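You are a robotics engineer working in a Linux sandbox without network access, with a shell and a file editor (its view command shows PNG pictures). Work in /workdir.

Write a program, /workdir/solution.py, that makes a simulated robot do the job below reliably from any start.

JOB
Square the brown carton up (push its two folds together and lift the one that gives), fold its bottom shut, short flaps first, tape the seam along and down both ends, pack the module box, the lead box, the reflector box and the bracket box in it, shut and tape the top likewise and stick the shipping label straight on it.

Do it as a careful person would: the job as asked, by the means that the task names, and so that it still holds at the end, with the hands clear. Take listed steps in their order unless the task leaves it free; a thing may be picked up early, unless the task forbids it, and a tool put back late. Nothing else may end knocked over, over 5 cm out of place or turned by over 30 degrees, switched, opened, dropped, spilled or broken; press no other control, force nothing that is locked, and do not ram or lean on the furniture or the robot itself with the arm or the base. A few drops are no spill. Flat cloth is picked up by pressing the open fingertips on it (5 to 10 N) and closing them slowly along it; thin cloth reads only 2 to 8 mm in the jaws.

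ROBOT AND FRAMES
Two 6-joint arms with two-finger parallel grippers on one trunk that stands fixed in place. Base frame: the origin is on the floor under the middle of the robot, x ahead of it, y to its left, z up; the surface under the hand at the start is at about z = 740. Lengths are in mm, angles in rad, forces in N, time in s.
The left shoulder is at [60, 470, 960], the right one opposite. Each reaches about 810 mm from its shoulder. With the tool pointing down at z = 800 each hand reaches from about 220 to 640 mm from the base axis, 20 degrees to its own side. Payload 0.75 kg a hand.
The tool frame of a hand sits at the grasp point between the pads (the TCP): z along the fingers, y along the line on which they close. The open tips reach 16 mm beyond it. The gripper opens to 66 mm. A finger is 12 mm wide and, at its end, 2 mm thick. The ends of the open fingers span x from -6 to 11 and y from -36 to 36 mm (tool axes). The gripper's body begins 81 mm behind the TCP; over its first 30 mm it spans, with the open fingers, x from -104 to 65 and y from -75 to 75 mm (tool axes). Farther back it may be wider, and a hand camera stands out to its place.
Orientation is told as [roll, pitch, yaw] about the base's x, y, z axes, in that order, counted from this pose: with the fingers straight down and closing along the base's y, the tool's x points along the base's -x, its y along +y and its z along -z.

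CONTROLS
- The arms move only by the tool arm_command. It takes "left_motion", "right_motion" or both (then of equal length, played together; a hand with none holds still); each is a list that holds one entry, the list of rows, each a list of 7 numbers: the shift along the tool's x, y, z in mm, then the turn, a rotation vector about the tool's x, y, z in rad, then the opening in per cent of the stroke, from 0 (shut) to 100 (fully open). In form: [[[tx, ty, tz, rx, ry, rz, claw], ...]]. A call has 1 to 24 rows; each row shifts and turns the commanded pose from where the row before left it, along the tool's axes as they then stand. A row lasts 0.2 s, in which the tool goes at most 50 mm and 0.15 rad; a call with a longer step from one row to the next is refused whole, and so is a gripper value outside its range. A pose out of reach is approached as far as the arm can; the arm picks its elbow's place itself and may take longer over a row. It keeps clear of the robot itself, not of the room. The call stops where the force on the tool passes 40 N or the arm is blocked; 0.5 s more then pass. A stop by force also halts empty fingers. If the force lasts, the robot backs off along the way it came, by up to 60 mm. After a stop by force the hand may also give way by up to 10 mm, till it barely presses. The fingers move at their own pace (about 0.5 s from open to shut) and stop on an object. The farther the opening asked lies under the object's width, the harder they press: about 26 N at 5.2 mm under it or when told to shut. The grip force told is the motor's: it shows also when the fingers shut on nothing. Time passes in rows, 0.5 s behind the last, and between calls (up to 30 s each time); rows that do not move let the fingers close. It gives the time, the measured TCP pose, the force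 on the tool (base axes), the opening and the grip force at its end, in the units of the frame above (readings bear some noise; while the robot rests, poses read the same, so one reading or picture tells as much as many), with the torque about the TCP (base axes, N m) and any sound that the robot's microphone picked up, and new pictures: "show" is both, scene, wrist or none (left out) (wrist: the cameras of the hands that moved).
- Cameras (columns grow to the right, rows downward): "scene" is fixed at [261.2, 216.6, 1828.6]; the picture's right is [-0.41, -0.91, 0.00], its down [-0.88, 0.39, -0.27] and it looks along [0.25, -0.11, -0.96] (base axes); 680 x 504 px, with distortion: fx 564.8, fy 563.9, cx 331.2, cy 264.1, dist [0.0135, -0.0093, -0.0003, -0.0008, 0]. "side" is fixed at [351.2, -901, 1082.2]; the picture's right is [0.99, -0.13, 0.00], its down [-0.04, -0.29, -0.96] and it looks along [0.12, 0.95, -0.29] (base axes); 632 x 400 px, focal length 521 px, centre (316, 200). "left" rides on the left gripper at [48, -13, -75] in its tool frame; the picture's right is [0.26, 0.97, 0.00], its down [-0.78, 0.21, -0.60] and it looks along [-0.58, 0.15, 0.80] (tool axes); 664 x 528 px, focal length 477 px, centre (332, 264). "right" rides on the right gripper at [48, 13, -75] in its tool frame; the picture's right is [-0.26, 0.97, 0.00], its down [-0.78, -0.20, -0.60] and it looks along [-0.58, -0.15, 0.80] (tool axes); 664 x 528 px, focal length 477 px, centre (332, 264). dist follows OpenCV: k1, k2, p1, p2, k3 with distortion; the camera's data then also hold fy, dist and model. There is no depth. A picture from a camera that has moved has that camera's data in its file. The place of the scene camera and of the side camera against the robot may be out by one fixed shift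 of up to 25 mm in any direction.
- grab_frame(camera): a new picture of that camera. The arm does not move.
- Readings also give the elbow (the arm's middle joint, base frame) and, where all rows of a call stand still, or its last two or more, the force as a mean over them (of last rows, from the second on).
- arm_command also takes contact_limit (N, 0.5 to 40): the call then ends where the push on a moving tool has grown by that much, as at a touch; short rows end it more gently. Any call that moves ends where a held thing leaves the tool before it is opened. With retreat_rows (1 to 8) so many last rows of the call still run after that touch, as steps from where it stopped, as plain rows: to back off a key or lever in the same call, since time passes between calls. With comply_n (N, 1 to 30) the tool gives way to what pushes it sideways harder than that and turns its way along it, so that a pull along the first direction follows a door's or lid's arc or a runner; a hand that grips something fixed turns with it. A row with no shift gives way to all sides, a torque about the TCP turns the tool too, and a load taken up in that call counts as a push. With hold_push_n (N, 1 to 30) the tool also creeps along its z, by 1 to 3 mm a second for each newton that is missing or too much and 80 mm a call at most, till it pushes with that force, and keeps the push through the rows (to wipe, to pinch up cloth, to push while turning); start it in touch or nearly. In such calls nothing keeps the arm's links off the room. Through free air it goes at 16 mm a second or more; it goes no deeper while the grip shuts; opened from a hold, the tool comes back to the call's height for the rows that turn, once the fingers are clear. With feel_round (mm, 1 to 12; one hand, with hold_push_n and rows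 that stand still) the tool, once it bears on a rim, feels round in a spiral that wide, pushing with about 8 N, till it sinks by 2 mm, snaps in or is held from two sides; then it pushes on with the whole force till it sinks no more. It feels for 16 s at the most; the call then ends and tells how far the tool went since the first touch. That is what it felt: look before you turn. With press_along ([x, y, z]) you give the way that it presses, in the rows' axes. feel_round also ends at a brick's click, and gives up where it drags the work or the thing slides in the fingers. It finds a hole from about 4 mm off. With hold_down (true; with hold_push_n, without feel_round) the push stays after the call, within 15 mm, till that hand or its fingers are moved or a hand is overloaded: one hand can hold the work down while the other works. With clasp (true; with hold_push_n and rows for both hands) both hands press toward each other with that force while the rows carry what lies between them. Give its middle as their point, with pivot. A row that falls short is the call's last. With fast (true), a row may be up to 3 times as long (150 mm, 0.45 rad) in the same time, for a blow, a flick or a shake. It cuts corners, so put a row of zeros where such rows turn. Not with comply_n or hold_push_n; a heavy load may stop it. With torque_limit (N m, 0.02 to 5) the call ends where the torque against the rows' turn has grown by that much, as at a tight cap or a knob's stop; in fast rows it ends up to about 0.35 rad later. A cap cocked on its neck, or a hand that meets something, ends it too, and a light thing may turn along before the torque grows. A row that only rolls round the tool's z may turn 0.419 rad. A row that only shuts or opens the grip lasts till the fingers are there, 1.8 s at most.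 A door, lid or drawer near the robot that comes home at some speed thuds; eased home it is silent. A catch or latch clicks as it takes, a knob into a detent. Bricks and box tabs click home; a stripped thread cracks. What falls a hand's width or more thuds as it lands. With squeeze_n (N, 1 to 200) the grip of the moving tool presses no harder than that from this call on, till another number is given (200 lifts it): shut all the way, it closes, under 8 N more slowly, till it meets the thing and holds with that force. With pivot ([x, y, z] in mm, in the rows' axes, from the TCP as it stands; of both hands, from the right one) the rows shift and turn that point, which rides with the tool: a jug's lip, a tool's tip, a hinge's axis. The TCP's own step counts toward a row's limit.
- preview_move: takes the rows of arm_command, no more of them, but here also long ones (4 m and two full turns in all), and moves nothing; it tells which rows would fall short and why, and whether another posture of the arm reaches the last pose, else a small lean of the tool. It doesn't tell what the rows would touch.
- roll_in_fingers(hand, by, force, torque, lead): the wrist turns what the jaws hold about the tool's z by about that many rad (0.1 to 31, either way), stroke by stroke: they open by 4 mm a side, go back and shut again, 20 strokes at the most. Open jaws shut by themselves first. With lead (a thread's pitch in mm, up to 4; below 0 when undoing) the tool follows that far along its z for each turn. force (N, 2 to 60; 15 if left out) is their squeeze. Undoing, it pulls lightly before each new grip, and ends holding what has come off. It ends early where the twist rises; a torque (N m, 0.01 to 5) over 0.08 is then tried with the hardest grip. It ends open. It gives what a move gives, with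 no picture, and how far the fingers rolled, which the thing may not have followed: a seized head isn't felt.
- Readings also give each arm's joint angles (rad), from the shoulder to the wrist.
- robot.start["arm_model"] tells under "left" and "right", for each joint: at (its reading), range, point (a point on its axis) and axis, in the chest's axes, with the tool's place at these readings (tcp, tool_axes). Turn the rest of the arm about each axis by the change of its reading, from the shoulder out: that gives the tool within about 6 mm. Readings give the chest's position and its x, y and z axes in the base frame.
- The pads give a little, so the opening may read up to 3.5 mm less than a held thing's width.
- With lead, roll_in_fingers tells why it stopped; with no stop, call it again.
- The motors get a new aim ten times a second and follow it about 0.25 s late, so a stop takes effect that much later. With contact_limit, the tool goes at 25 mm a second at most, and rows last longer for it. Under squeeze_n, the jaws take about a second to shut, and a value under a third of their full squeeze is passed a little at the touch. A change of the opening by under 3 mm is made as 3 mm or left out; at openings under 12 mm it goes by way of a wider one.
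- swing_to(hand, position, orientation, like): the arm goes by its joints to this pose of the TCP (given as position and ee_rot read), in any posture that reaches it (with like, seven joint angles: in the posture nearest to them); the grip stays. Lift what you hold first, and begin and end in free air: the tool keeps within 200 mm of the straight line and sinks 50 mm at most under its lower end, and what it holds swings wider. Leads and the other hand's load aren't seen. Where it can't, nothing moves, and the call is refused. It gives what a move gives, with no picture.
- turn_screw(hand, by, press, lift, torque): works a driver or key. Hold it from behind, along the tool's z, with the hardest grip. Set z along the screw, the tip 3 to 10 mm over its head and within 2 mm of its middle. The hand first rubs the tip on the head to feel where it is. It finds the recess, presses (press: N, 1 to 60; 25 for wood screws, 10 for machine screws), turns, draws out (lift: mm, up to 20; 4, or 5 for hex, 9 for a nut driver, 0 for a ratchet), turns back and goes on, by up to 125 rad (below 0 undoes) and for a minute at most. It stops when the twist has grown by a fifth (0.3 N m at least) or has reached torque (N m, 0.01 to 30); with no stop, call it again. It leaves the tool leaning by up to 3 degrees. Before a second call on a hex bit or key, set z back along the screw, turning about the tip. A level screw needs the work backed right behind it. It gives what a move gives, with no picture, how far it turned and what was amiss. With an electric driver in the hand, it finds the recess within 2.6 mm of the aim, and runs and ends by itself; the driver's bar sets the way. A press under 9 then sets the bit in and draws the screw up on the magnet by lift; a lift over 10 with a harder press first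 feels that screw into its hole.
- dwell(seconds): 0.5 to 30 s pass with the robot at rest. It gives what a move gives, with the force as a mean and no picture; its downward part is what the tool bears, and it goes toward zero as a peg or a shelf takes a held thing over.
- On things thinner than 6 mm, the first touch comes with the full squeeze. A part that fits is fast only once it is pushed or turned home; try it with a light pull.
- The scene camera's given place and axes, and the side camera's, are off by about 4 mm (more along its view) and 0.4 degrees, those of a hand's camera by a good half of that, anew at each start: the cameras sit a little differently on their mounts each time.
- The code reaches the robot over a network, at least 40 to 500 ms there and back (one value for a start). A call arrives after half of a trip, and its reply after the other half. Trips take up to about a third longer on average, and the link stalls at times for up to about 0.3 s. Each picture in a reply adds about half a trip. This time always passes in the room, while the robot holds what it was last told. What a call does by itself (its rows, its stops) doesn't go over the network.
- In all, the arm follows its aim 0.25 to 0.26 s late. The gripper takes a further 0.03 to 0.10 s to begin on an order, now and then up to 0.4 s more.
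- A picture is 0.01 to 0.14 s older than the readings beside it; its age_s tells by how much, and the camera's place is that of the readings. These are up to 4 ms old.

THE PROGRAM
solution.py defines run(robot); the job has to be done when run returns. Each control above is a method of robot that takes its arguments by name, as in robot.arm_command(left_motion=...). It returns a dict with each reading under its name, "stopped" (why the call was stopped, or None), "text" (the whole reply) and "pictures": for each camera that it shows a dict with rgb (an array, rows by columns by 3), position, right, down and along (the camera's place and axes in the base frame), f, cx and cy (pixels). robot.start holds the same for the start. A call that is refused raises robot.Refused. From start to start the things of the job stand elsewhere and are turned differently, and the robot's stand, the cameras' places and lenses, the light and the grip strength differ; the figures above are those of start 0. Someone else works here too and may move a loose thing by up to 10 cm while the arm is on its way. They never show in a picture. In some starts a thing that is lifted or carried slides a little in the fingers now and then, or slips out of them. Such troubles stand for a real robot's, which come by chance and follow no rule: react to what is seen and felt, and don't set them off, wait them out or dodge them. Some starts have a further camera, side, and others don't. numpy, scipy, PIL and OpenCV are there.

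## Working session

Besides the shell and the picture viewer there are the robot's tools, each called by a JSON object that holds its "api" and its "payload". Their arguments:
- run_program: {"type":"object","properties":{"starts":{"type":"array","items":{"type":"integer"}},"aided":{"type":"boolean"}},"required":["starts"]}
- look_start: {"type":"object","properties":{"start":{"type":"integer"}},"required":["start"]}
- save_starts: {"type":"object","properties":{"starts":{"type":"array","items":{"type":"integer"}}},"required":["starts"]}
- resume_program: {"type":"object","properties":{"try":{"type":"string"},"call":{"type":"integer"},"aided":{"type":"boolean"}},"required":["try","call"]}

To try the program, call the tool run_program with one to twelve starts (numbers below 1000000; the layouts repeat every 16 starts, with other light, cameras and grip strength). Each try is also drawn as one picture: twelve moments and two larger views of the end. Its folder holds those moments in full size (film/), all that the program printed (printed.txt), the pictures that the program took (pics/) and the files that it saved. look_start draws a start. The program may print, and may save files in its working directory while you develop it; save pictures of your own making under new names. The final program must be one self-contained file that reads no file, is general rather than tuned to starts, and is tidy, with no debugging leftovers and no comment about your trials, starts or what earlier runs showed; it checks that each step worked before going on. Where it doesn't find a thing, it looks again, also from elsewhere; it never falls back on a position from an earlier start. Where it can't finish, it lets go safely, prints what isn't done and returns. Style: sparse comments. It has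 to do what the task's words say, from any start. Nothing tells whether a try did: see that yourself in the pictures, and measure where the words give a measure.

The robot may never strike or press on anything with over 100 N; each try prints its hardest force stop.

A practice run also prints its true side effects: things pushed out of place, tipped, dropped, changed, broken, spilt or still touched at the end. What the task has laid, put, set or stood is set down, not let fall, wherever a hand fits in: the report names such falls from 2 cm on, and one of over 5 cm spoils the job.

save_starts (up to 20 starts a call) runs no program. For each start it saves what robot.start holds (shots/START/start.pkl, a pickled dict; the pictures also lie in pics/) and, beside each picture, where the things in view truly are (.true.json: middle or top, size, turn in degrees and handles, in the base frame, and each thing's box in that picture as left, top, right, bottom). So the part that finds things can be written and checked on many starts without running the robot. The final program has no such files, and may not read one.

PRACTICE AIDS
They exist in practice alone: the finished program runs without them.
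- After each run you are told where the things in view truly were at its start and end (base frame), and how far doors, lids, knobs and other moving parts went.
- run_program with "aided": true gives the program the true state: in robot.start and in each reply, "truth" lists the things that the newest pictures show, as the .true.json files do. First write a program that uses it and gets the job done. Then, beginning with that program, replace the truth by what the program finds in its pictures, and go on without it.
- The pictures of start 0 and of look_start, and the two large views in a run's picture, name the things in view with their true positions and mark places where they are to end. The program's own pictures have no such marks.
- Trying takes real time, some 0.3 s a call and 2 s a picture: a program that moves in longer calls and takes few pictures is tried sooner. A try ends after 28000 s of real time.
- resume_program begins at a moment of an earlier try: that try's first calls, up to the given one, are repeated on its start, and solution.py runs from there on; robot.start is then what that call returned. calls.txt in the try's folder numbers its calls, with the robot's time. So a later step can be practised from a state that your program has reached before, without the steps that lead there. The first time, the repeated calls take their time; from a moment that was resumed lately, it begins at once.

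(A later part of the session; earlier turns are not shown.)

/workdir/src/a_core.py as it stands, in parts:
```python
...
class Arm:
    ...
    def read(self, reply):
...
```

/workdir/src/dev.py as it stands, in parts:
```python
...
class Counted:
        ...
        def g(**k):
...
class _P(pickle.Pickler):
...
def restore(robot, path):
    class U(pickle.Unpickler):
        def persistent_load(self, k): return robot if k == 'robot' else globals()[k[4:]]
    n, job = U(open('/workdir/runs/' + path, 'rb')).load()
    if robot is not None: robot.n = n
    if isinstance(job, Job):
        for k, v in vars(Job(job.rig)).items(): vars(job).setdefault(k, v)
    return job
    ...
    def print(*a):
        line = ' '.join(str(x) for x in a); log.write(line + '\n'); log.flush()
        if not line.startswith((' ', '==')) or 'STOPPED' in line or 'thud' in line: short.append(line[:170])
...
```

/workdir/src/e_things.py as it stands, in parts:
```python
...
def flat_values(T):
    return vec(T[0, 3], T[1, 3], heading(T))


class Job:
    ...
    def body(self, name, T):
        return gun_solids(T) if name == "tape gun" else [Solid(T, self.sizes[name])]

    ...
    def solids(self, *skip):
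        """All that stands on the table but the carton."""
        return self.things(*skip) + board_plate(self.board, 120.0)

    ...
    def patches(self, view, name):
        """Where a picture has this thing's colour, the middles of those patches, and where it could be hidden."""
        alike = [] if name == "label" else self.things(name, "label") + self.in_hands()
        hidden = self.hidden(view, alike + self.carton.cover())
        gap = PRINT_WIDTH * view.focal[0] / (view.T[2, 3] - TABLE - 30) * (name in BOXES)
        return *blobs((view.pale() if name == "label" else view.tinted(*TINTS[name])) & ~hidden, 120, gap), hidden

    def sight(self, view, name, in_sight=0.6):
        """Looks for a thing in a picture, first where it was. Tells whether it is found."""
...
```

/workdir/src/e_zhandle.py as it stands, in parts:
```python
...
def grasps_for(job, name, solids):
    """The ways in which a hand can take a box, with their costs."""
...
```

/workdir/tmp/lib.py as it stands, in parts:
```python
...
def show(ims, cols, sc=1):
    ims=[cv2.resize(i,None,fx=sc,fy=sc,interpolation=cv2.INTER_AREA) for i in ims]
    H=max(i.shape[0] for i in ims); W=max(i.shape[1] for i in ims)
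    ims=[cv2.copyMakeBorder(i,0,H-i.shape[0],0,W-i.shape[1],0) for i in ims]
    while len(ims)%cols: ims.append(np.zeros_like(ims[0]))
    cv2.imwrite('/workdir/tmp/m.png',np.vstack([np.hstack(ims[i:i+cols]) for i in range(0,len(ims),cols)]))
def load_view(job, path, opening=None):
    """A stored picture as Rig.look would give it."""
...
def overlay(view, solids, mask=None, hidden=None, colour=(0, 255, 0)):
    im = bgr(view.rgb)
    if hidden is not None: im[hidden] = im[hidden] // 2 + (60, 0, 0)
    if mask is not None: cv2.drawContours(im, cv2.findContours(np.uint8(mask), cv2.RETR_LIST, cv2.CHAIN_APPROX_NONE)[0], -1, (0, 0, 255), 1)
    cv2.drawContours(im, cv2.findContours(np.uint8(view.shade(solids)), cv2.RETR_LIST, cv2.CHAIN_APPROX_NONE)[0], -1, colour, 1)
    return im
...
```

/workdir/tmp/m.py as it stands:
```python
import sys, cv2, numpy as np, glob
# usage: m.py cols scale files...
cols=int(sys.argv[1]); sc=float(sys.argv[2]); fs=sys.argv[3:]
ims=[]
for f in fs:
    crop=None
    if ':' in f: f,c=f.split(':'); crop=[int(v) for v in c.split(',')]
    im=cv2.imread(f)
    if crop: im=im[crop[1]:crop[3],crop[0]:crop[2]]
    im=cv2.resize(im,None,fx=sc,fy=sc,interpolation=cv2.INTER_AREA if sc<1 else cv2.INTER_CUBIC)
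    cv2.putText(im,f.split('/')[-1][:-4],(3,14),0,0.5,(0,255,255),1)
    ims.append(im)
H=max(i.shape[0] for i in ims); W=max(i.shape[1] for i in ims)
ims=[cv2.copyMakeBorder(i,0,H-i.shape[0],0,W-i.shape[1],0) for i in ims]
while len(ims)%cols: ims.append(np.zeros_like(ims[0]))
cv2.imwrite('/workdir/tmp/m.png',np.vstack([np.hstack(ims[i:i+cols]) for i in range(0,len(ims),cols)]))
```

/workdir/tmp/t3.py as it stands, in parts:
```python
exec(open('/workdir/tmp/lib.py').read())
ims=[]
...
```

```bash
cd /workdir && cat src/e_things.py
```

```text
# ---------------------------------------------------------------- the things of the job

BOXES = {"module box": (150, 58, 36), "lead box": (80, 55, 30),
         "reflector box": (70, 52, 22), "bracket box": (76, 44, 32)}
# hue from, hue to, least saturation
TINTS = {"module box": (17, 37, 0.52), "lead box": (41, 66, 0.42), "reflector box": (-18, 14, 0.4),
         "bracket box": (210, 242, 0.42), "tape gun": (-18, 14, 0.42)}
# the white panel that parts a box's colour
PRINT_WIDTH = 30
WEIGHTS = {"module box": 1.5, "lead box": 0.6, "reflector box": 0.3, "bracket box": 0.6, "tape gun": 3.5, "label": 0.0}
ROLLER, ROLL, HANDLE = vec(142, -50, 0), vec(37, 9.5, 0), vec(-88.5, -18, 0)
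GUN_LEVEL, LABEL_LEVEL = 29.0, 75.0
LABEL = (114, 76, 0.4)
BOARD, BOARD_LEAN = (427, 305), rad(30)
CARD_THICK = 3.4
# heights of the long flaps' hinges, standing on the open top flaps and on the shut bottom
BOTTOM_UP, UPRIGHT = FLAP + HEIGHT, HEIGHT + CARD_THICK / 2


def gun_solids(T):
    return [Solid(T @ pose(ROLL), (106, 106, 58), 53), Solid(T @ pose(HANDLE), (130, 22, 34)),
            Solid(T @ pose(ROLLER), (24, 24, 54), 12), Solid(T @ pose((108, -22, 0), rot_z(-0.6)), (85, 44, 54))]


def gun_red(T, view):
    """What shows of its handle and hub; on its back a plate covers part of each."""
    if apply(inv(T), view.T[:3, 3])[2] < -150:
        return [Solid(T @ pose(HANDLE - 9 * EX), (111, 19, 28), 3), Solid(T @ pose((36, 34, -24)), (50, 19, 2), 9)]
    return [Solid(T @ pose(HANDLE), (129, 22, 34), 3), Solid(T @ pose(ROLL + 24.5 * EZ), (72, 72, 2), 36)]


def ways_to_lie(name):
    """A thing's sizes and its poses over a place on the table. The gun may also stand on its roll and handle."""
    if name == "tape gun":
        return [(None, pose(GUN_LEVEL * EZ)), (None, pose((GUN_LEVEL - 3) * EZ, rot_x(np.pi))),
                (None, pose(48.5 * EZ, rot_x(-np.pi / 2) @ rot_z(rad(-21))))]
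    if name == "label":
        return [(vec(*LABEL), pose(LABEL_LEVEL * EZ))]
    a, b, c = BOXES[name]
    return [(vec(*size), pose(size[2] / 2 * EZ)) for size in ((a, b, c), (a, c, b), (b, c, a))]


def with_roll(view, hidden, guesses, lie):
    """Those guesses at the gun's place that have its roll where the picture is orange or red."""
    warm = view.tinted(-18, 48, 0.42) | hidden
    rolls = [view.shade(gun_solids(planar(*x) @ lie)[:1]) for x in guesses]
    return [x for x, roll in zip(guesses, rolls) if warm[roll].sum() > 0.3 * roll.sum()]


def board_plate(T, thick=4.0):
    return [Solid(T @ pose(R=rot_y(BOARD_LEAN)) @ pose((thick / 2, 0, BOARD[1] / 2)), (thick, *BOARD))]


class Carton:
    """Where the carton is and how it is folded. Its frame has x along the seam and z toward the open end.

    Sides 0 to 3 face +y, -x, -y and +x. Angles are in degrees.
    """

    def __init__(self, place, level=BOTTOM_UP, angle=90.0, lying=False, short=0.0, long=0.0):
        self.place, self.level, self.angle, self.lying = place, level, angle, lying
        self.short, self.long = short, long

    def but(self, **changes):
        return Carton(**{**vars(self), **changes})

    def facing_away(self):
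        """The same carton with its x pointing away from the robot."""
        return self.but(place=self.place @ pose(R=rot_z(np.pi * (self.place[0, 0] < 0))))

    def frame(self):
        """A lying carton's place is the middle of the wall beneath, with x toward its top flaps."""
        if not self.lying:
            return self.place
        a = rad(self.angle)
        return self.place @ pose((RIM_X, -WIDTH / 2 * np.cos(a), WIDTH / 2 * np.sin(a) + CARD_THICK),
                                 np.column_stack([-EY, EZ, -EX]))

    def top(self):
        """A frame in the middle of the shut flaps' upper face."""
        return self.place @ pose((0, 0, self.level + CARD_THICK / 2))

    def corner(self, k):
        a = rad(self.angle)
        ahead = LENGTH / 2 * (1 - 2 * (k % 2)) + WIDTH / 2 * np.cos(a)
        return vec(ahead, WIDTH / 2 * np.sin(a), 0) * (1 - 2 * (k % 4 // 2))

    def wall(self, k):
        """A frame at the foot of a side, in the middle of the card, with x inward."""
        a, b = self.corner(k), self.corner(k + 1)
        along = unit(a - b)
        inward = np.cross(along, EZ)
        return self.frame() @ pose((a + b - CARD_THICK * inward) / 2, np.column_stack([inward, along, EZ]))

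    def flap(self, k, fold):
        """A frame in a flap's hinge, with z along the flap and x out of its inner face."""
        return self.wall(k) @ pose((0, 0, self.level - 4 * (k % 2)), rot_y(rad(fold)))

    def panels(self, thick=CARD_THICK, sides=range(4)):
        """Walls and flaps, thickened outward."""
        found, out = [], (CARD_THICK - thick) / 2
        for k in sides:
            span, fold = (WIDTH, self.short) if k % 2 else (LENGTH, self.long)
            overlap = 2 * CARD_THICK * np.sin(rad(self.angle))
            found += [Solid(self.wall(k) @ pose((out, 0, self.level / 2)), (thick, span + overlap, self.level)),
                      Solid(self.flap(k, fold) @ pose((out, 0, FLAP / 2)), (thick, span - 6, FLAP))]
        return found

    def seen(self):
        floor = [Solid(self.place @ pose((0, 0, 4)), (LENGTH, WIDTH, 8))] * int(self.level == UPRIGHT)
        return self.panels() + floor

    def bulk(self, spare=0.0):
        T = self.place
        corners = apply(inv(T), np.vstack([panel.corners() for panel in self.panels()]))
        low, high = corners.min(0), corners.max(0)
        return Solid(T @ pose((low + high) / 2), high - low + 2 * spare)

    def cover(self):
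        """Solids that cover it in a picture, with all that is in it."""
        if self.long > -20:
            return [self.bulk()]
        return self.panels(14) + [self.but(long=0.0).bulk()]


def flat_values(T):
    return vec(T[0, 3], T[1, 3], heading(T))


class Job:
    """What is known of the table, and the looking that keeps it up to date."""

    def __init__(self, rig):
        self.rig = rig
        self.rng = np.random.default_rng(1)
        self.carton = self.board = self.edge = self.span = self.feeder = self.label = None
        self.places, self.sizes = {}, {name: vec(*size) for name, size in {**BOXES, "label": LABEL}.items()}
        self.loose = ["tape gun", "label", *BOXES]
        self.packed = {}
        self.held = {}
        self.way_back = {}
        self.last_seen, self.doubted = {}, {}
        self.gun_home, self.gun_dropped, self.strip_laid = None, False, False

    def body(self, name, T):
        return gun_solids(T) if name == "tape gun" else [Solid(T, self.sizes[name])]

    def things(self, *skip):
        feeder = [Solid(self.feeder @ pose((36, 0, -LABEL_LEVEL / 2)), (112, 124, LABEL_LEVEL))] if self.feeder is not None else []
        return feeder + [solid for name, T in self.places.items() if name not in skip
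                         for solid in ([Solid(T, LABEL + vec(6, 6, 20))] if name == "label" else self.body(name, T))]

    def solids(self, *skip):
        """All that stands on the table but the carton."""
        return self.things(*skip) + board_plate(self.board, 120.0)

    def in_hands(self, skip=None):
        return [solid for arm, (name, hold) in self.held.items() if arm is not skip
                for solid in self.body(name, arm.place() @ inv(hold))]

    def take_up(self, arm, name, hold):
        """Notes that a hand holds a thing; hold is the tool's pose in the thing's frame."""
        self.held[arm] = name, hold
        self.places.pop(name, None)
        arm.carried = surface(self.body(name, inv(hold)))
        arm.load = [(-WEIGHTS[name] * EZ, apply(inv(hold), (15 * (name == "tape gun"), 0, 0)))]

    def let_go(self, arm):
        self.held.pop(arm, None)
        arm.carried, arm.load = np.zeros((0, 3)), []

    def lose(self, arm):
        name, hold = self.held[arm]
        self.last_seen[name] = np.r_[(arm.place() @ inv(hold))[:2, 3], TABLE]
        self.gun_dropped |= name == "tape gun"
        self.let_go(arm)

    def check_grip(self, arm):
        name, hold = self.held[arm]
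        if arm.width < 12:
            self.lose(arm)
            raise Failed(f"the {name} has slipped out of the fingers")

    def put_back(self, arm):
        """Sets what a hand holds down where it came from."""
        name, hold = self.held[arm]
        places, opening = self.way_back[arm]
        way = [T @ hold for T in places[1:]]
        self.go(arm, posture_for(arm, way[::-1], arm.aim, -(name == "tape gun"))[1])
        self.rig.play({arm: way[::-1]})
        self.let_go(arm)
        self.rig.grip(arm, opening)
        self.places[name] = places[0]
        self.rig.move(arm, way[0] @ pose((0, 0, -60)), step=12)

    def go(self, arm, posture, opening=None):
        """Takes an arm through free air to a posture."""
        if opening is not None and abs(arm.claw * STROKE / 100 - opening) > 1:
            self.rig.grip(arm, opening)
        carton = self.carton.panels() if self.carton.long < -20 else [self.carton.bulk()]
        # The gun's weight would twist it in fingers that point up or down.
        level = arm in self.held and self.held[arm][0] == "tape gun"
        check(any(travel(self.rig, arm, posture, self.solids() + self.in_hands(arm) + carton, level) for _ in range(3)),
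              f"the {arm.name} arm has come to another posture")

    def park(self, *arms):
        for arm in arms or self.rig.arms:
            if arm not in self.held and np.abs(arm.aim - parked(arm)).max() > 0.05:
                self.go(arm, parked(arm))

    def peek(self, arm, target, directions, distance=260.0):
        """A hand camera's picture of the target; directions list (azimuth, tilt) as for lean, best first."""
        options = []
        for k, (azimuth, tilt) in enumerate(directions):
            for spin in (180, 0, 90, 270):
                T = aim_camera(arm, target - distance * lean(azimuth, tilt), target, rad(azimuth + spin + 1))
                options.append((k / 4, [T], None))
        solids = self.solids() + self.in_hands() + [self.carton.bulk(), TOP] + arm_solids(self.rig.other(arm))
        self.go(arm, choose(arm, options, OPEN_HAND, solids, 40)[1], STROKE)
        self.rig.wait(0.5)
        return self.rig.look(arm)

    def overlook(self, arm, target):
        """A picture of the target from above, on the arm's side of it."""
        toward = azimuth_of(target - arm.shoulder)
        return self.peek(arm, target, [(toward + turn, tilt) for tilt in (30, 45, 15) for turn in (0, 30, -30)], 330)

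    def hidden(self, view, solids):
        arms = [solid for arm in self.rig.arms if arm is not view.arm for solid in arm_solids(arm)]
        return grown(view.shade(arms + [PLATE]), 4) | grown(view.shade(solids), 2) | view.fingers()

    def on_table(self, point):
        return self.edge - 20 < point[0] < self.edge + 560 and abs(point[1]) < 720

    def patches(self, view, name):
        """Where a picture has this thing's colour, the middles of those patches, and where it could be hidden."""
        alike = [] if name == "label" else self.things(name, "label") + self.in_hands()
        hidden = self.hidden(view, alike + self.carton.cover())
        gap = PRINT_WIDTH * view.focal[0] / (view.T[2, 3] - TABLE - 30) * (name in BOXES)
        return *blobs((view.pale() if name == "label" else view.tinted(*TINTS[name])) & ~hidden, 120, gap), hidden

    def sight(self, view, name, in_sight=0.6):
        """Looks for a thing in a picture, first where it was. Tells whether it is found."""
        mask, middles, hidden = self.patches(view, name)
        trials = [(size, lie, None, 0.8) for size, lie in ways_to_lie(name)]
        if name in self.places:
            start = flat_values(self.places[name])
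            trials.insert(0, (self.sizes.get(name), inv(planar(*start)) @ self.places[name], [start], in_sight))
        best, found = 0.82, None
        for size, lie, starts, least in trials:
            def shape(x):
                return gun_red(planar(*x) @ lie, view) if size is None else [Solid(planar(*x) @ lie, size)]

            if starts is None:
                parts = [solid.T[:3, 3] for solid in shape(np.zeros(3))]
                points = [(view.on_plane(middle, part[2]), part) for middle in middles for part in parts]
                yaws = rad(np.arange(-180, 180, 15) if size is None else np.arange(-90, 90, 30))
                starts = [vec(*(p - rot_z(yaw) @ part)[:2], yaw) for p, part in points if self.on_table(p) for yaw in yaws]
                if size is None:
                    starts = with_roll(view, hidden, starts, lie)
            fit, share, x = best_fit(view, mask, hidden, shape, starts, (30, 30, 0.5), 3)
            fit += 0.08 * (lie[2, 2] < 0.5) - 0.04 * (name in BOXES and size[2] > BOXES[name][2])
            if fit > best and share > least:
                best, found = fit + 0.01, (size, planar(*x) @ lie)
            if found and (best > 0.9 or name not in BOXES):
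                break
        if found:
            self.note(view, name, *found)
        return bool(found)

    def note(self, view, name, size, place):
        before, self.places[name], self.last_seen[name] = self.places.get(name), place, place[:3, 3]
        if name == "tape gun":
            moved_by_others = before is not None and apart(before, place)[0] > 50
            if self.gun_home is None or moved_by_others:
                self.gun_home = place
        elif name in BOXES:
            self.sizes[name] = size
        else:
            self.places[name] = self.feeder = toward_feeder(view, place)

    def sight_carton(self, view, expected, free=(), wide=True):
        """Fits each of these cartons to a picture, with some of its angles free. Gives the best, or None."""
        mask = cv2.GaussianBlur(view.warmth(), (0, 0), 0.7) > 0.052
        if self.label is not None:
            mask |= blobs(view.pale() & ~view.shade(board_plate(self.board)), 300)[0]
        hidden = self.hidden(view, self.things("label") + self.in_hands() + board_plate(self.board))
        spread = (30, 30, 0.3, *[15] * len(free))
        shifts = [np.r_[dx, dy, rad(turn), [0] * len(free)] for dx in range(-120, 121, 40)
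                  for dy in range(-120, 121, 40) for turn in (-40, -20, 0, 20, 40)]
        best = (0.88, None)
        for steps in ([0], shifts)[:1 + wide]:
            for carton in expected:
                def moved(x):
                    return carton.but(place=planar(*x[:3]), **dict(zip(free, x[3:])))

                first = np.r_[flat_values(carton.place), [getattr(carton, name) for name in free]]
                fit, share, x = best_fit(view, mask, hidden, lambda v: moved(v).seen(),
                                         [first + step for step in steps], spread, 4)
                if fit > best[0] and share > (0.3 if wide else 0.12 * (view.arm is None)):
                    best = (fit, moved(x))
            if best[0] > 0.93:
                break
        return best[1]

    def sight_fixtures(self, view):
        """Finds the table's edges and the instruction board."""
        xs, ys = np.arange(120, 700, 2.0), np.arange(-800, 800, 4.0)
        top = view.flatten(pose((0, 0, TABLE)), xs, ys, np.float32(view.tinted(185, 240, 0.09)))
        self.edge = xs[np.argmax(np.convolve(top[:, np.abs(ys) < 450].mean(1) > 0.25, np.ones(10))[9:] > 9.5)]
        self.span = ys[top[xs > self.edge].mean(0) > 0.2][[0, -1]]
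        guesses = [vec(self.edge + dx, y, 0) for dx in (440, 490, 540) for y in range(-200, 201, 80)]
        fit, _, x = best_fit(view, blobs(view.pale(), 6000)[0], self.hidden(view, []),
                             lambda v: board_plate(planar(*v)), guesses, (40, 60, 0.2))
        check(fit > 0.75, "the instruction board is not in sight")
        self.board = planar(*x)

    def doubt(self, name, place):
        """Calls for another look at a thing, unless that has found it at this very place before."""
        before, self.doubted[name] = self.doubted.get(name), place
        check(before is not None and apart(before, place)[0] < 8, f"the {name} was moved")

    def still_there(self, view, name):
        """How well a picture shows a thing where it was, and how much of that place is in sight."""
        T, (mask, _, hidden) = self.places[name], self.patches(view, name)
        return agreement(view, gun_red(T, view) if name == "tape gun" else self.body(name, T), mask, hidden)

    def glance(self):
        """Makes sure, from where the arms are, that nothing has been moved meanwhile."""
        view = self.rig.look()
        for name, T in [(name, self.places[name]) for name in self.loose if name in self.places]:
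            fit, share = self.still_there(view, name)
            if fit < 0.7 and self.sight(view, name, 0.85):
                check(apart(T, self.places[name])[0] < 25, f"the {name} was moved")
            elif fit < 0.3 and share > 0.6:
                self.doubt(name, T)
        seen = self.sight_carton(view, [self.carton], wide=False)
        if seen is None:
            seen = self.sight_carton(view, [self.carton])
        if seen is not None and apart(seen.place, self.carton.place)[0] > 25:
            self.doubt("carton", self.carton.place)

    def find(self, name, view):
        """Finds a thing in the scene picture or, failing that, with the hands' cameras.
        One that the carton hides is taken to be where it was last seen, till a hand misses it there."""
        if self.sight(view, name) or name in self.places and self.still_there(view, name)[1] < 0.6:
            return
        spots = [vec(self.edge + dx, y, TABLE) for y in (300, -300, 500, -500, 100, -100) for dx in (120, 300)]
        last = self.last_seen.get(name)
        for spot in spots if last is None else [last] + sorted(spots, key=lambda spot: np.linalg.norm(spot - last)):
            arm = self.rig.left if spot[1] > 0 else self.rig.right
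            try:
                found = arm not in self.held and self.sight(self.overlook(arm, spot), name)
            except Failed:
                continue
            self.park(arm)
            if found:
                return
        raise Failed(f"the {name} is nowhere in sight")

    def survey(self, *expected, free=(), wanted=()):
        """Stands back and looks at the whole table. The carton has to be one of those expected."""
        self.park()
        view, expected = self.rig.look(), expected or [self.carton]
        for _ in range(2):
            for name in self.loose:
                self.sight(view, name)
            seen = self.sight_carton(view, expected, free)
            if seen is None or apart(seen.place, self.carton.place)[0] < 25:
                break
            self.carton = seen
        for arm in self.rig.arms:
            if seen is None and arm not in self.held:
                seen = self.sight_carton(self.overlook(arm, self.carton.bulk().T[:3, 3]), expected, free)
                self.park(arm)
        check(seen, "the carton is not as it should be")
        self.carton = seen
        for name in wanted:
            self.find(name, view)


def toward_feeder(view, T):
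    """The label's frame, turned so that its x points to the dark feeder under it."""
    ends = [view.flatten(T, side * np.arange(63.0, 78, 3), np.arange(-40.0, 41, 8)).mean() for side in (1, -1)]
    return T if ends[0] <= ends[1] else T @ pose(R=rot_z(np.pi))


def take_stock(job):
    job.sight_fixtures(job.rig.look())
    job.survey(wanted=job.loose)
```

```bash
cd /workdir && tail -40 runs/126_start136/log.txt; ls runs/126_start136 | head -40; ls runs/126_start136/pics | tail -40; cat tmp/lib.py; cat src/dev.py
```

```text
pack: the module box was moved
    misses left [0.5 0.4 0.4] F [-5.4, 2.8, 2.4] w 65.9 right [-2.4  1.5 -1.1] F [2.0, -2.7, 1.5] w 0.0
  survey [417] [388. -35.] az -9 103 th 90 short 0 long -58 | true [([378.0, -113.0, 792.0], 170.0, 90)] module box [ 371.8  200.5 -114.1]
  glance [433] | true [388. -37. 792.] az -10 axis [  0   0 100] th 88 bb=90 bt=-59 fb=90 ft=-59
== ck_10_pack: call 442 t 1042 cpu 43
  survey [443] [388. -35.] az -9 103 th 90 short 0 long -58 | true [([378.0, -113.0, 792.0], 170.0, 90)]
  glance [451] | true [388. -37. 792.] az -10 axis [  0   0 100] th 88 bb=90 bt=-59 fb=90 ft=-59
  survey [460] [396.  12.] az -33 103 th 90 short 0 long -58 | true [([355.0, -55.0, 792.0], 146.0, 90)]
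  glance [465] | true [396.  10. 792.] az -34 axis [  0   0 100] th 88 bt=-57 fb=90 ft=-58 lb=90
== ck_11_shove_module: call 468 t 1090 cpu 45
  survey [472] [396.  12.] az -33 103 th 90 short 0 long -57 | true [([355.0, -55.0, 792.0], 146.0, 90)]
  glance [480] | true [396.  10. 792.] az -34 axis [  0   0 100] th 88 bb=90 bt=-57 fb=90 ft=-58
  survey [489] [ 394. -121.] az -16 103 th 90 short 0 long -57 | true [([374.0, -197.0, 792.0], 163.0, 90)]
  glance [495] | true [ 394. -123.  792.] az -17 axis [  0   0 100] th 88 bb=90 bt=-56 fb=90 lb=90 rb=90
  survey [502] [ 394. -121.] az -16 103 th 90 short 0 long -56 | true [([374.0, -197.0, 792.0], 163.0, 90)] lead box [505.2 202.7  91.8] reflector box [480.4 287.  -47.7]
  glance [510] | true [ 394. -123.  792.] az -17 axis [  0   0 100] th 88 bb=90 bt=-56 fb=90 ft=-58
  survey [518] [394. -84.] az -15 103 th 90 short 0 long -56 | true [([377.0, -161.0, 792.0], 164.0, 90)]
  glance [524] | true [395. -86. 792.] az -16 axis [  0   0 100] th 88 bb=90 bt=-55 fb=90 ft=-56
  survey [532] [395. -83.] az -15 103 th 90 short 0 long -56 | true [([378.0, -160.0, 792.0], 164.0, 90)]
  glance [538] | true [395. -85. 792.] az -16 axis [  0   0 100] th 88 bb=90 bt=-55 lb=90 rb=90
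  survey [543] [395. -83.] az -15 103 th 90 short 0 long -55 | true [([378.0, -160.0, 792.0], 164.0, 90)] lead box [502.6 288.6  91.4] reflector box [465.5 361.4 -26.8]
  glance [550] | true [396. -85. 792.] az -15 axis [  0   0 100] th 88 bb=90 bt=-55 fb=90 ft=-56
  survey [558] [395.  31.] az -14 103 th 90 short 0 long -55 | true [([377.0, -45.0, 792.0], 165.0, 90)]
  glance [575] | true [395.  29. 792.] az -15 axis [  0   0 100] th 88 bb=90 bt=-54 fb=90 ft=-55
== ck_12_pack: call 584 t 1335 cpu 94
  survey [585] [394.  30.] az -14 103 th 90 short 0 long -53 | true [([377.0, -46.0, 792.0], 165.0, 90)]
pack: the reflector box was moved
    misses left [-0.3  0.3  0.2] F [-7.7, 2.6, 1.0] w 65.9 right [-1.1  0.3  5.1] F [1.4, -0.3, -0.6] w 34.4
  survey [592] [394.  30.] az -14 103 th 90 short 0 long -53 | true [([377.0, -46.0, 792.0], 165.0, 90)]
pack: the fingers have not met the reflector box
    misses left [-2.   1.  -2.3] F [-2.0, 0.4, 1.4] w 65.5 right [-1.2  0.6  5.5] F [1.3, -1.1, 1.0] w 34.4
  survey [606] [394.  30.] az -14 103 th 90 short 0 long -53 | true [([377.0, -46.0, 792.0], 165.0, 90)] reflector box [464.7 361.7 -26.8]
pack: the fingers have not met the reflector box
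    misses left [-1.3  0.2 -2.2] F [2.0, -0.4, 2.7] w 65.9 right [-1.2  0.7  5.7] F [0.1, -1.2, 0.0] w 34.4
  survey [620] [394.  30.] az -14 103 th 90 short 0 long -53 | true [([377.0, -46.0, 792.0], 165.0, 90)] reflector box [464.7 361.7 -26.8]
pack: the fingers have not met the reflector box
    misses left [-1.5  1.2 -2.3] F [1.5, -0.7, 2.3] w 65.5 right [-1.1  0.8  5.9] F [0.7, -0.4, -0.3] w 34.4
GAVE UP Failed('the fingers have not met the reflector box') ['pack:2895', 'put_in:2876', 'pick:2858', 'take_box:1499']
== ck_failed: call 631 t 1399 cpu 101
end [633] | true [395.  29. 792.] az -15 axis [  0   0 100] th 88 bb=90 bt=-54 lb=90 rb=90
calls.txt
ck_00_calibrate.pkl
ck_01_take_stock.pkl
ck_02_open_flat.pkl
ck_03_stand_up.pkl
ck_04_make_square.pkl
ck_05_fold_short_flaps.pkl
ck_06_fold_long_flaps.pkl
ck_07_tape_seam.pkl
ck_08_turn_over.pkl
ck_09_spread_flaps.pkl
ck_10_pack.pkl
ck_11_shove_module.pkl
ck_12_pack.pkl
ck_failed.pkl
film
film.png
log.txt
pics
printed.txt
solution.py
583_scene.json
583_scene.png
590_scene.json
590_scene.png
598_scene.json
598_scene.png
602_left.json
602_left.png
607_left.json
607_left.png
615_scene.json
615_scene.png
624_scene.json
624_scene.png
625_scene.json
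625_scene.png
629_left.json
629_left.png
632_scene.json
632_scene.png
635_left.json
635_left.png
640_left.json
640_left.png
646_scene.json
646_scene.png
649_left.json
649_left.png
654_left.json
654_left.png
660_scene.json
660_scene.png
663_left.json
663_left.png
668_left.json
668_left.png
672_scene.json
672_scene.png
673_side.json
673_side.png
import glob
for _f in sorted(glob.glob('/workdir/src/[a-z]_*.py')) + ['/workdir/src/dev.py']: exec(compile(open(_f).read(), _f, 'exec'))
def bgr(a): return np.clip(a, 0, 255).astype(np.uint8)[..., ::-1].copy()
def show(ims, cols, sc=1):
    ims=[cv2.resize(i,None,fx=sc,fy=sc,interpolation=cv2.INTER_AREA) for i in ims]
    H=max(i.shape[0] for i in ims); W=max(i.shape[1] for i in ims)
    ims=[cv2.copyMakeBorder(i,0,H-i.shape[0],0,W-i.shape[1],0) for i in ims]
    while len(ims)%cols: ims.append(np.zeros_like(ims[0]))
    cv2.imwrite('/workdir/tmp/m.png',np.vstack([np.hstack(ims[i:i+cols]) for i in range(0,len(ims),cols)]))
def load_view(job, path, opening=None):
    """A stored picture as Rig.look would give it."""
    from PIL import Image
    path = path if path.startswith('/') else '/workdir/runs/' + path
    pic = json.load(open(path[:-4] + '.json')); pic['rgb'] = np.asarray(Image.open(path).convert('RGB'))
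    name = path[:-4].split('_')[-1]; arm = dict(left=job.rig.left, right=job.rig.right).get(name)
    old = Rig.call; Rig.call = lambda *a, **k: dict(pictures={name: pic})
    try: v = job.rig.look(arm)
    finally: Rig.call = old
    if opening is not None: v.opening = opening
    return v
def overlay(view, solids, mask=None, hidden=None, colour=(0, 255, 0)):
    im = bgr(view.rgb)
    if hidden is not None: im[hidden] = im[hidden] // 2 + (60, 0, 0)
    if mask is not None: cv2.drawContours(im, cv2.findContours(np.uint8(mask), cv2.RETR_LIST, cv2.CHAIN_APPROX_NONE)[0], -1, (0, 0, 255), 1)
    cv2.drawContours(im, cv2.findContours(np.uint8(view.shade(solids)), cv2.RETR_LIST, cv2.CHAIN_APPROX_NONE)[0], -1, colour, 1)
    return im
def pictures_of(run):
    """(call number, path, camera) of every picture that a try took."""
    calls = [int(l.split()[0]) for l in open(f'/workdir/runs/{run}/calls.txt') if 'grab_frame' in l and l[0].isdigit()]
    pics = sorted((p for p in glob.glob(f'/workdir/runs/{run}/pics/*.png') if not os.path.basename(p).startswith('000')), key=lambda p: int(os.path.basename(p).split('_')[0]))
    return [(n, p, p[:-4].split('_')[-1]) for n, p in zip(calls, pics)], len(calls) - len(pics)
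def ck_call(path):
    class U(pickle.Unpickler):
        def persistent_load(self, k): return None if k == 'robot' else globals()[k[4:]]
    return U(open('/workdir/runs/' + path, 'rb')).load()[0]


# ---- development harness
import os, pickle, time, json, traceback
np.set_printoptions(precision=1, suppress=True, linewidth=200)
class Counted:
    def __init__(self, robot):
        self._r = robot; self.n = 0; self.start = robot.start; self.Refused = robot.Refused; self.last = robot.start; self.truth = {}
    def __getattr__(self, name):
        f = getattr(self._r, name)
        def g(**k):
            try: r = f(**k)
            except self.Refused as e:
                print(f'   #{self.n} {name} REFUSED', str(e)[:140]); raise
            self.n += 1
            if 'time' in r: self.last = r
            extra = [l for l in r.get('text', '').split('\n') if l and not l.startswith(('time', 'left_', 'right_', 'chest', 'picture')) and 'joints allow' not in l and 'stops so far' not in l]
            if r.get('stopped'): extra.append('STOPPED ' + str(r['stopped']))
            if extra and name != 'grab_frame': print(f'   #{self.n} {name}:', ' | '.join(extra)[:200])
            if r.get('pictures'):
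                self.truth = {t['name'].replace('brown carton ', ''): t for t in r.get('truth', [])}
            return r
        return g
class _P(pickle.Pickler):
    def persistent_id(self, o):
        if isinstance(o, type) and globals().get(o.__name__) is o and o.__module__ == Counted.__module__: return 'cls:' + o.__name__
        if isinstance(o, Counted): return 'robot'
def checkpoint(job, name):
    robot = job.rig.robot
    _P(open(f'ck_{name}.pkl', 'wb')).dump((robot.n, job))
    print(f'== ck_{name}: call {robot.n} t {robot.last["time"]:.0f} cpu {time.process_time():.0f}')
def restore(robot, path):
    class U(pickle.Unpickler):
        def persistent_load(self, k): return robot if k == 'robot' else globals()[k[4:]]
    n, job = U(open('/workdir/runs/' + path, 'rb')).load()
    if robot is not None: robot.n = n
    if isinstance(job, Job):
        for k, v in vars(Job(job.rig)).items(): vars(job).setdefault(k, v)
    return job
def keep(name, obj): _P(open(name + '.pkl', 'wb')).dump((0, obj))
def report(arm, tag=''):
    r = RIG.robot.last; P = arm.place(); G = arm.goal()
    print(f'{tag} [{RIG.robot.n}] {arm.name} at', P[:3, 3], 'err', P[:3, 3] - G[:3, 3], 'F', r[arm.name + '_contact_force'], 'w', arm.width)
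def snap(*cams):
    tr = {}
    for c in cams or ('scene', 'side'):
        try: RIG.call('grab_frame', camera=c); tr.update(RIG.robot.truth)
        except RIG.robot.Refused: pass
    RIG.robot.truth = tr
def true_carton(T=None):
    T = T or RIG.robot.truth
    th = [t['now'] if 'back' not in k else 180 - t['now'] for k, t in T.items() if k.endswith('wall')]
    a = rad(th[0]) if th else np.pi / 2
    c, s = np.cos(a), np.sin(a)
    walls = dict(front=vec(0, 75 * c, -75 * s - 1.7), back=vec(0, -75 * c, 75 * s + 1.7), left=vec(0, 110 + 1.7 * s, 1.7 * c), right=vec(0, -110 - 1.7 * s, -1.7 * c))
    P, Q = [], []
    for k, t in T.items():
        w = k.split()
        if k == 'brown carton': P.append(walls['front']); Q.append(t['centre'])
        elif w[-1] == 'wall': P.append(walls[w[0]]); Q.append(t['centre'])
        elif w[-1] == 'flap': P.append(walls[w[0]] + EX * (50.5 if w[0] in ('front', 'back') else 46.5) * (1 if w[1] == 'top' else -1)); Q.append(t['pivot'])
    if len(P) < 3: return None, None
    P, Q = np.array(P), np.array(Q)
    R = Rotation.align_vectors(Q - Q.mean(0), P - P.mean(0))[0].as_matrix()
    return pose(Q.mean(0) - R @ P.mean(0), R), np.degrees(a)
def truth_line():
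    T = RIG.robot.truth
    if not T: return ''
    C, th = true_carton()
    fl = ' '.join(f"{''.join(w[0] for w in k.split()[:2])}={t['now']:.0f}" for k, t in sorted(T.items()) if k.endswith('flap') and abs(t['now']) > 2)
    if C is None: return ' | true ' + fl + str([(t['centre'], t['yaw'], t['tilt']) for k, t in T.items() if k == 'brown carton'])
    return f" | true {C[:3, 3].round()} az {wrap(azimuth_of(C[:3, 1]), 180):.0f} axis {(100 * C[:3, 0]).round().astype(int)} th {th:.0f} " + fl
def state(tag='', cams=('scene', 'side')):
    if cams: snap(*cams)
    print(f'{tag} [{RIG.robot.n}]' + truth_line())
def _told(c):
    return f"{c.place[:2, 3].round()} az {np.degrees(heading(c.place)):.0f} {'lying' if c.lying else round(c.level)} th {c.angle:.0f} short {c.short:.0f} long {c.long:.0f}"
_survey, _glance = Job.survey, Job.glance
def survey(job, *a, **k):
    before = dict(job.places)
    _survey(job, *a, **k)
    moved = [f'{n} {flat_values(T) * (1, 1, 57.3)}' for n, T in job.places.items() if n not in before or apart(before[n], T)[0] > 8]
    print(f'  survey [{job.rig.robot.n}]', _told(job.carton) + truth_line(), *moved)
def glance(job):
    _glance(job); print(f'  glance [{job.rig.robot.n}]' + truth_line())
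Job.survey, Job.glance = survey, glance
_back_off = back_off
def back_off(job):
    r = job.rig.robot.last
    print('    misses', *(f"{a.name} {a.miss()} F {r.get(a.name + '_contact_force')} w {a.width}" for a in job.rig.arms))
    _back_off(job)
FLAT_STEPS = [step for _, steps in STEPS for step in steps]
def quiet_run(robot, **k):
    import builtins, io
    global print
    log = open('log.txt', 'w'); short = []
    def print(*a):
        line = ' '.join(str(x) for x in a); log.write(line + '\n'); log.flush()
        if not line.startswith((' ', '==')) or 'STOPPED' in line or 'thud' in line: short.append(line[:170])
    dev_run(robot, **k)
    builtins.print('\n'.join(short[:4] + short[4:][-5:]))
def dev_run(robot, resume=None, until=99, tries=2, then=None):
    global RIG
    robot = Counted(robot)
    job = restore(robot, resume) if resume else Job(Rig(robot))
    RIG = job.rig
    first = int(resume.split('ck_')[1][:2]) + 1 if resume else 0
    try:
        for k, step in list(enumerate(FLAT_STEPS))[first:until + 1]:
            attempt(job, *step, tries=tries)
            checkpoint(job, f'{k:02d}_{step[0].__name__}')
        if then: then(job)
        if until >= len(FLAT_STEPS): stand_back(job)
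    except Exception as e:
        print('GAVE UP', repr(e), [f'{f.name}:{f.lineno}' for f in traceback.extract_tb(e.__traceback__)][2:])
        checkpoint(job, 'failed'); state('end')
    return job
_withdraw_gun = withdraw_gun
def withdraw_gun(job):
    _withdraw_gun(job); snap('scene', 'left'); t = job.rig.robot.truth.get('red tape gun'); arm = job.rig.right
    if t: print('   gun centre in nominal gun frame', apply(GUN_HOLD @ inv(arm.place()), t['centre']), 'w', arm.width, 'tilt', t.get('tilt'))
```

```bash
cd /workdir && python3 tmp/m.py 3 0.75 runs/126_start136/pics/629_left.png runs/126_start136/pics/635_left.png runs/126_start136/pics/640_left.png runs/126_start136/pics/649_left.png runs/126_start136/pics/654_left.png runs/126_start136/pics/660_scene.png && sed -n 590,612p runs/126_start136/calls.txt | cut -c1-260; cat src/i_pack.py
```

```text
590 1343.8 s swing_to
591 1345.3 s swing_to
592 1345.6 s grab_frame
593 1348.8 s swing_to
594 1350.4 s swing_to
595 1350.6 s grab_frame
596 1352.5 s arm_command
597 1353.4 s arm_command
598 1354.3 s arm_command
599 1355.2 s arm_command
600 1355.4 s grab_frame
601 1357.5 s arm_command
602 1359.2 s arm_command
603 1361.0 s arm_command
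604 1362.6 s swing_to
605 1364.1 s swing_to
606 1364.3 s grab_frame
607 1367.6 s swing_to
608 1369.2 s swing_to
609 1369.4 s grab_frame
610 1371.3 s arm_command
611 1372.2 s arm_command
612 1373.1 s arm_command


# ---------------------------------------------------------------- packing

FLOOR = 2 * CARD_THICK + 0.6
INSIDE = (WIDTH - CARD_THICK) / 2
PACKING_AZIMUTHS = (-15, -35, 5)


def packed_solids(job, carton):
    return [Solid(carton.place @ T, job.sizes[name]) for name, T in job.packed.items()]


def slots_for(job, name):
    """Places in the carton's frame. The module box lies along one wall and the others are stacked across
    beside it, in the middle, where the short flaps do not sweep."""
    size = job.sizes[name]
    if name == "module box":
        return [pose((0, 0, FLOOR + size[2] / 2), rot_z(yaw)) for yaw in (0, np.pi)]
    side = -np.sign(job.packed["module box"][1, 3])
    below = FLOOR + sum(job.sizes[other][2] for other in job.packed if other != "module box")
    y = INSIDE - size[0] / 2 + 2.5 if below == FLOOR else 30
    return [pose((0, side * y, below + size[2] / 2), rot_z(yaw)) for yaw in (np.pi / 2, -np.pi / 2)]


def plan_put(job, carton, arm, name, hold):
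    """The way down into the carton. Beside the module box, a box slides down the wall."""
    size, options = job.sizes[name], []
    for slot in slots_for(job, name):
        y, z = slot[1:3, 3]
        over = max(12, FLOOR + 48 + size[2] / 2 - z)
        for gap in (0, 6, 12):
            way = [(0, -y / 2, 125 + size[2] / 2 - z), (0, -y / 4, over + 15), (0, -y / 4, over), (0, 0, over), (0, 0, gap)]
            poses = [carton.place @ shifted(slot, d) @ hold for d in way]
            options.append((gap / 10, poses, (poses, slot)))
    points = np.vstack([BODY, finger_points(min(STROKE, width_in(size, hold) + 7))])
    return rate(arm, options, points, carton.panels() + packed_solids(job, carton) + job.solids(name), 8)


def plan_shove(job, carton, arm):
    """The fingertips' way to push the module box against the wall on this arm's side."""
    side, size = arm.side * np.sign(carton.place[1, 1]), job.sizes["module box"]
    first, last = job.packed["module box"][1, 3] - side * size[1] / 2, side * (INSIDE - size[1] + 1)
    options, z = [], FLOOR + size[2] - 12
    for begin in (-14, -20, -26, -32):
        for end in (0, 8, -8):
            for roll in (0, 180):
                start = first - side * (11 - begin / 4)
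                spots = [(start, 135, begin), (start, z, begin), (last, z, end), (last - 10 * side, z, end), (start, 135, begin)]
                poses = [carton.place @ touch(vec(0, y, up), -side * EY, stance(90 * side, tilt, roll)) for y, up, tilt in spots]
                options.append((abs(end) / 30 - (begin + 14) / 40, poses, (poses, side)))
    return rate(arm, options, SHUT_HAND, carton.panels() + job.solids(), 8)


def shove_module(job):
    rig = job.rig
    job.survey(free=("long",), wanted=["lead box"])
    arm = rig.left if job.places["lead box"][1, 3] > 0 else rig.right
    arrange(job, lambda carton: plan_shove(job, carton, arm)[0] / 2, PACKING_AZIMUTHS, 35 * arm.side)
    _, (poses, side), posture = plan_shove(job, job.carton, arm)
    job.go(arm, posture, 0)
    job.glance()
    rig.move(arm, poses[1], step=12)
    rig.move(arm, *poses[2:4], step=4)
    rig.move(arm, poses[4], step=12)
    job.packed["module box"][1, 3] = side * (INSIDE - job.sizes["module box"][1] / 2)


def plan_pick(job, carton, name, grasps):
    def plan(grasp):
        arm, hold, _ = grasp
        check(room(reaching(job.places[name] @ hold), OPEN_HAND, carton.panels()) > 12, f"the carton is in the way of the {name}")
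        cost = plan_put(job, carton, arm, name, hold)[0]
        return cost, (cost, grasp)

    return cheapest(plan, grasps)


def plan_draw(job, carton, arm, name):
    """The fingertips' way to hook over the far edge of a box and draw it closer."""
    box, size, solids = job.places[name], job.sizes[name], job.solids(name) + [carton.bulk()]
    toward, options = azimuth_of(box[:3, 3] - arm.shoulder), []
    for axis, half in ((sign * box[:3, k], size[k] / 2) for k in (0, 1) for sign in (1, -1)):
        off = wrap(azimuth_of(axis) - toward, 360)
        barred = room([shifted(box, -d * axis) for d in (25, 50, 80)], Solid(pose(), size).points(), solids) < 3
        for tilt, turn, aside, roll in product((42, 32, 52), (0, 12, -12, 25, -25, 45, -45), (0, 14), (0, 180)):
            if max(abs(off), abs(off - turn)) < 70:
                spot = box[:3, 3] + size[2] / 2 * EZ + axis * (half + 7 + 9 * np.tan(rad(tilt))) + np.copysign(aside, off) * np.cross(EZ, axis)
                poses = [tip_at(spot + d, stance(toward + turn, tilt, roll))
                         for d in (30 * EZ, -10 * EZ, -10 * EZ - 90 * axis, 40 * EZ - 85 * axis)]
                options.append((abs(off) / 60 + tilt / 60 + abs(turn) / 90 + aside / 50 + 3 * barred, poses, poses))
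    return rate(arm, options, SHUT_HAND, solids + [TOP], 12)


def draw_near(job, name):
    arm = job.rig.left if job.places[name][1, 3] > 0 else job.rig.right
    arrange(job, lambda carton: plan_draw(job, carton, arm, name)[0] / 2, PACKING_AZIMUTHS, -70 * arm.side)
    _, poses, posture = plan_draw(job, job.carton, arm, name)
    job.go(arm, posture, 0)
    job.glance()
    job.rig.move(arm, *poses[1:], step=6)
    job.survey(free=("long",), wanted=[name])


def easiest(grasps, name):
    check(grasps, f"no hand can take the {name}")
    return min(cost for cost, _ in grasps), grasps


def fetch(job, name):
    """Takes a box that lies where the carton has to stand and sets it down at the side."""
    arrange(job, lambda carton: easiest(grasps_for(job, name, job.solids(name) + [carton.bulk()]), name)[0] / 2,
            PACKING_AZIMUTHS, -np.copysign(70, job.places[name][1, 3]))
    plan_aside(job, name, [job.carton.bulk()])[1]()
    job.survey(free=("long",), wanted=[name])


def pick(job, name):
    def plan(job):
        return easiest(grasps_for(job, name, job.solids(name)), name)

    def prepare():
        _, grasps = with_room(job, plan, 1.5, name)
        arrange(job, lambda carton: plan_pick(job, carton, name, grasps)[0] / 2, PACKING_AZIMUTHS, 35 * grasps[0][1][0].side)

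    for _ in range(3):
        if not grasps_for(job, name, job.solids("tape gun", *BOXES)):
            draw_near(job, name)
    try:
        prepare()
    except Failed:
        fetch(job, name)
        prepare()
    _, grasp = plan_pick(job, job.carton, name, plan(job)[1])
    take_box(job, name, *grasp)
    return grasp[0]


def seen_inside(job, name):
    """Whether the box shows in the carton's mouth, to the scene camera or else to a hand's."""
    def shows(view):
        mouth = view.shade([Solid(job.carton.top(), (LENGTH - 10, WIDTH - 10, 1))])
        top = view.shade([Solid(job.carton.place @ job.packed[name] @ pose(job.sizes[name] * EZ / 2), job.sizes[name] * (1, 1, 0))])
        return (view.tinted(*TINTS[name]) & mouth & grown(top, int(np.sqrt(top.sum())))).sum() > 0.15 * top.sum()

    job.park()
    return shows(job.rig.look()) or shows(job.peek(job.rig.left, job.carton.top()[:3, 3], [(-45, 0), (-45, 12)], 230))


def put_in(job, name):
    rig = job.rig
    job.survey(free=("long",), wanted=[name])
    arm = pick(job, name)
    hold = job.held[arm][1]
    _, (poses, slot), posture = plan_put(job, job.carton, arm, name, hold)
    job.go(arm, posture)
    job.check_grip(arm)
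    job.glance()
    rig.settle(arm)
    rig.move(arm, poses[1], step=12)
    rig.move(arm, *poses[2:], step=5)
    check(arm.miss()[2] < 12, f"the {name} does not go down into the carton")
    job.let_go(arm)
    rig.grip(arm, width_in(job.sizes[name], hold) + 7)
    job.packed[name] = slot
    rig.move(arm, shifted(poses[-1], 22 * EZ), step=5)
    rig.move(arm, poses[0], step=14)


def pack(job, name):
    if name not in job.packed:
        put_in(job, name)
    if not seen_inside(job, name):
        del job.packed[name]
        raise Failed(f"the {name} is not to be seen in the carton")
    job.loose.remove(name)
```

View /workdir/tmp/m.png

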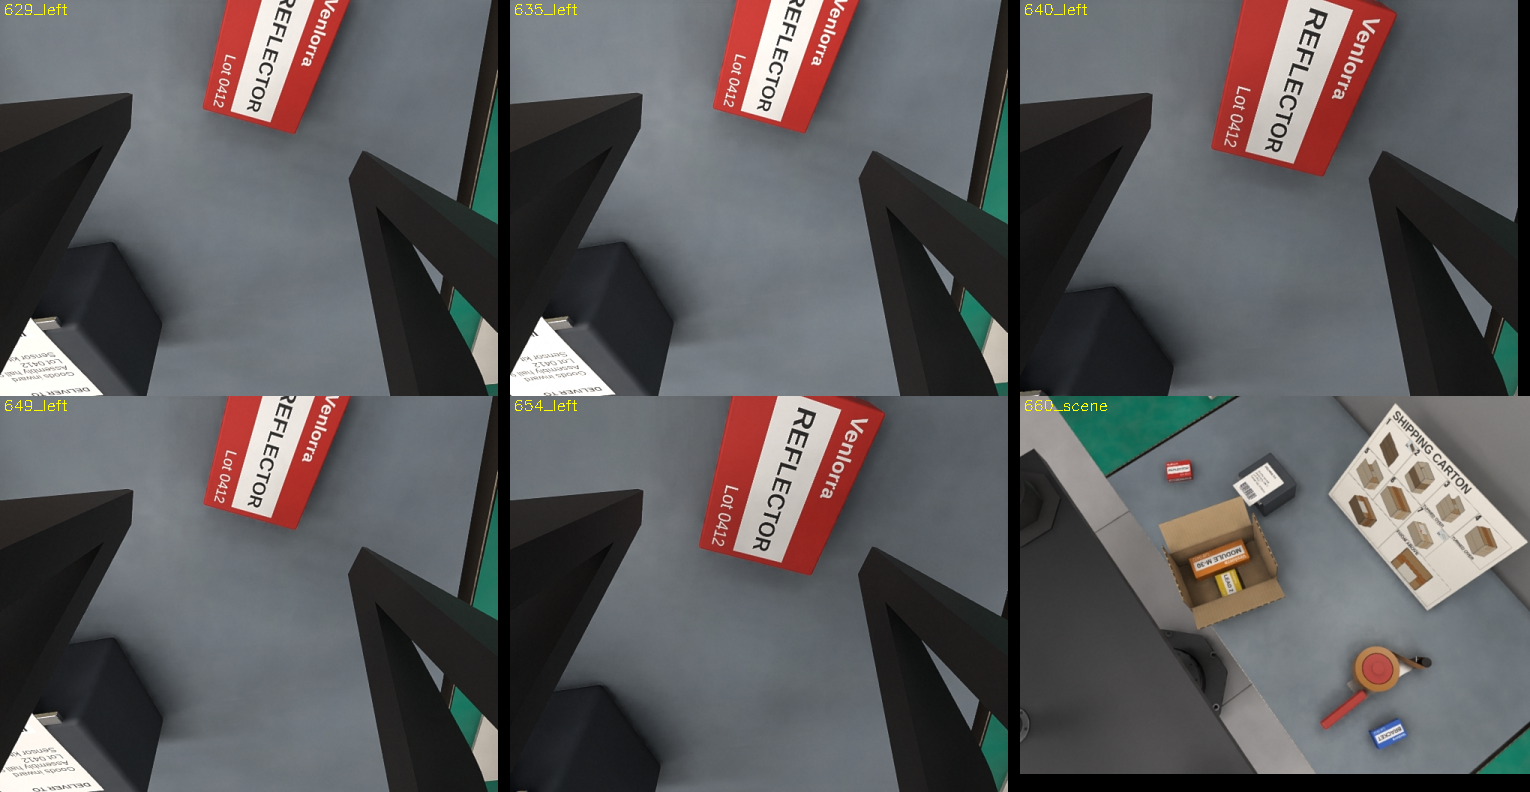

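```bash
cd /workdir && cat > tmp/t7.py <<'E'
exec(open('/workdir/tmp/lib.py').read())
job = restore(None, '126_start136/ck_failed.pkl')
print(job.sizes, job.places.keys(), job.last_seen)
v = load_view(job, '126_start136/pics/660_scene.png')
job.places.pop('reflector box', None)
print(job.sight(v, 'reflector box'), job.sizes['reflector box'], flat_values(job.places['reflector box']), job.places['reflector box'][2,3])
gr = grasps_for(job, 'reflector box', job.solids('reflector box'))
for c,(arm,hold,p) in sorted(gr,key=lambda g:g[0])[:4]: print(round(c,2), arm.name, hold[:3,3], hold[:3,2]*100, hold[:3,1])
ims=[]
P0=job.places['reflector box']; S0=job.sizes['reflector box']
for n in ('663','668'):
    w = load_view(job, f'126_start136/pics/{n}_left.png', 66)
    job.places['reflector box']=P0; job.sizes['reflector box']=S0
    mask,_,hid = job.patches(w,'reflector box')
    ims.append(overlay(w, job.body('reflector box', P0), mask, hid))
    print(job.sight(w,'reflector box',0.35), job.sizes['reflector box'], flat_values(job.places['reflector box']), job.places['reflector box'][2,3], w.T[:3,3])
    ims.append(overlay(w, job.body('reflector box', job.places['reflector box']), mask, hid))
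show(ims,2,0.8)
E
python3 tmp/t7.py; cat runs/126_start136/printed.txt | tail -5; grep -n "" runs/126_start136/calls.txt | sed -n 1,3p
```

```text
{'module box': array([150.,  58.,  36.]), 'lead box': array([80., 55., 30.]), 'reflector box': array([70., 22., 52.]), 'bracket box': array([76., 44., 32.]), 'label': array([114. ,  76. ,   0.4])} dict_keys(['label', 'bracket box', 'tape gun']) {'tape gun': array([ 516.5, -400.2,  769. ]), 'label': array([604.3, 172.1, 815. ]), 'module box': array([373.5, 204.5, 758. ]), 'lead box': array([503.5, 290.3, 755. ]), 'reflector box': array([464.7, 361.7, 766. ]), 'bracket box': array([ 482.6, -528.5,  756. ])}
pack: the fingers have not met the reflector box
pack: the fingers have not met the reflector box
pack: the fingers have not met the reflector box
GAVE UP Failed('the fingers have not met the reflector box') ['pack:2895', 'put_in:2876', 'pick:2858', 'take_box:1499']
end [633] | true [395.  29. 792.] az -15 axis [  0   0 100] th 88 bb=90 bt=-54 lb=90 rb=90
1:1 2.7 s swing_to
2:2 5.6 s swing_to
3:3 5.9 s grab_frameTraceback (most recent call last):
  File "/workdir/tmp/t7.py", line 6, in <module>
    print(job.sight(v, 'reflector box'), job.sizes['reflector box'], flat_values(job.places['reflector box']), job.places['reflector box'][2,3])
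                                                                                 ~~~~~~~~~~^^^^^^^^^^^^^^^^^
KeyError: 'reflector box'
```

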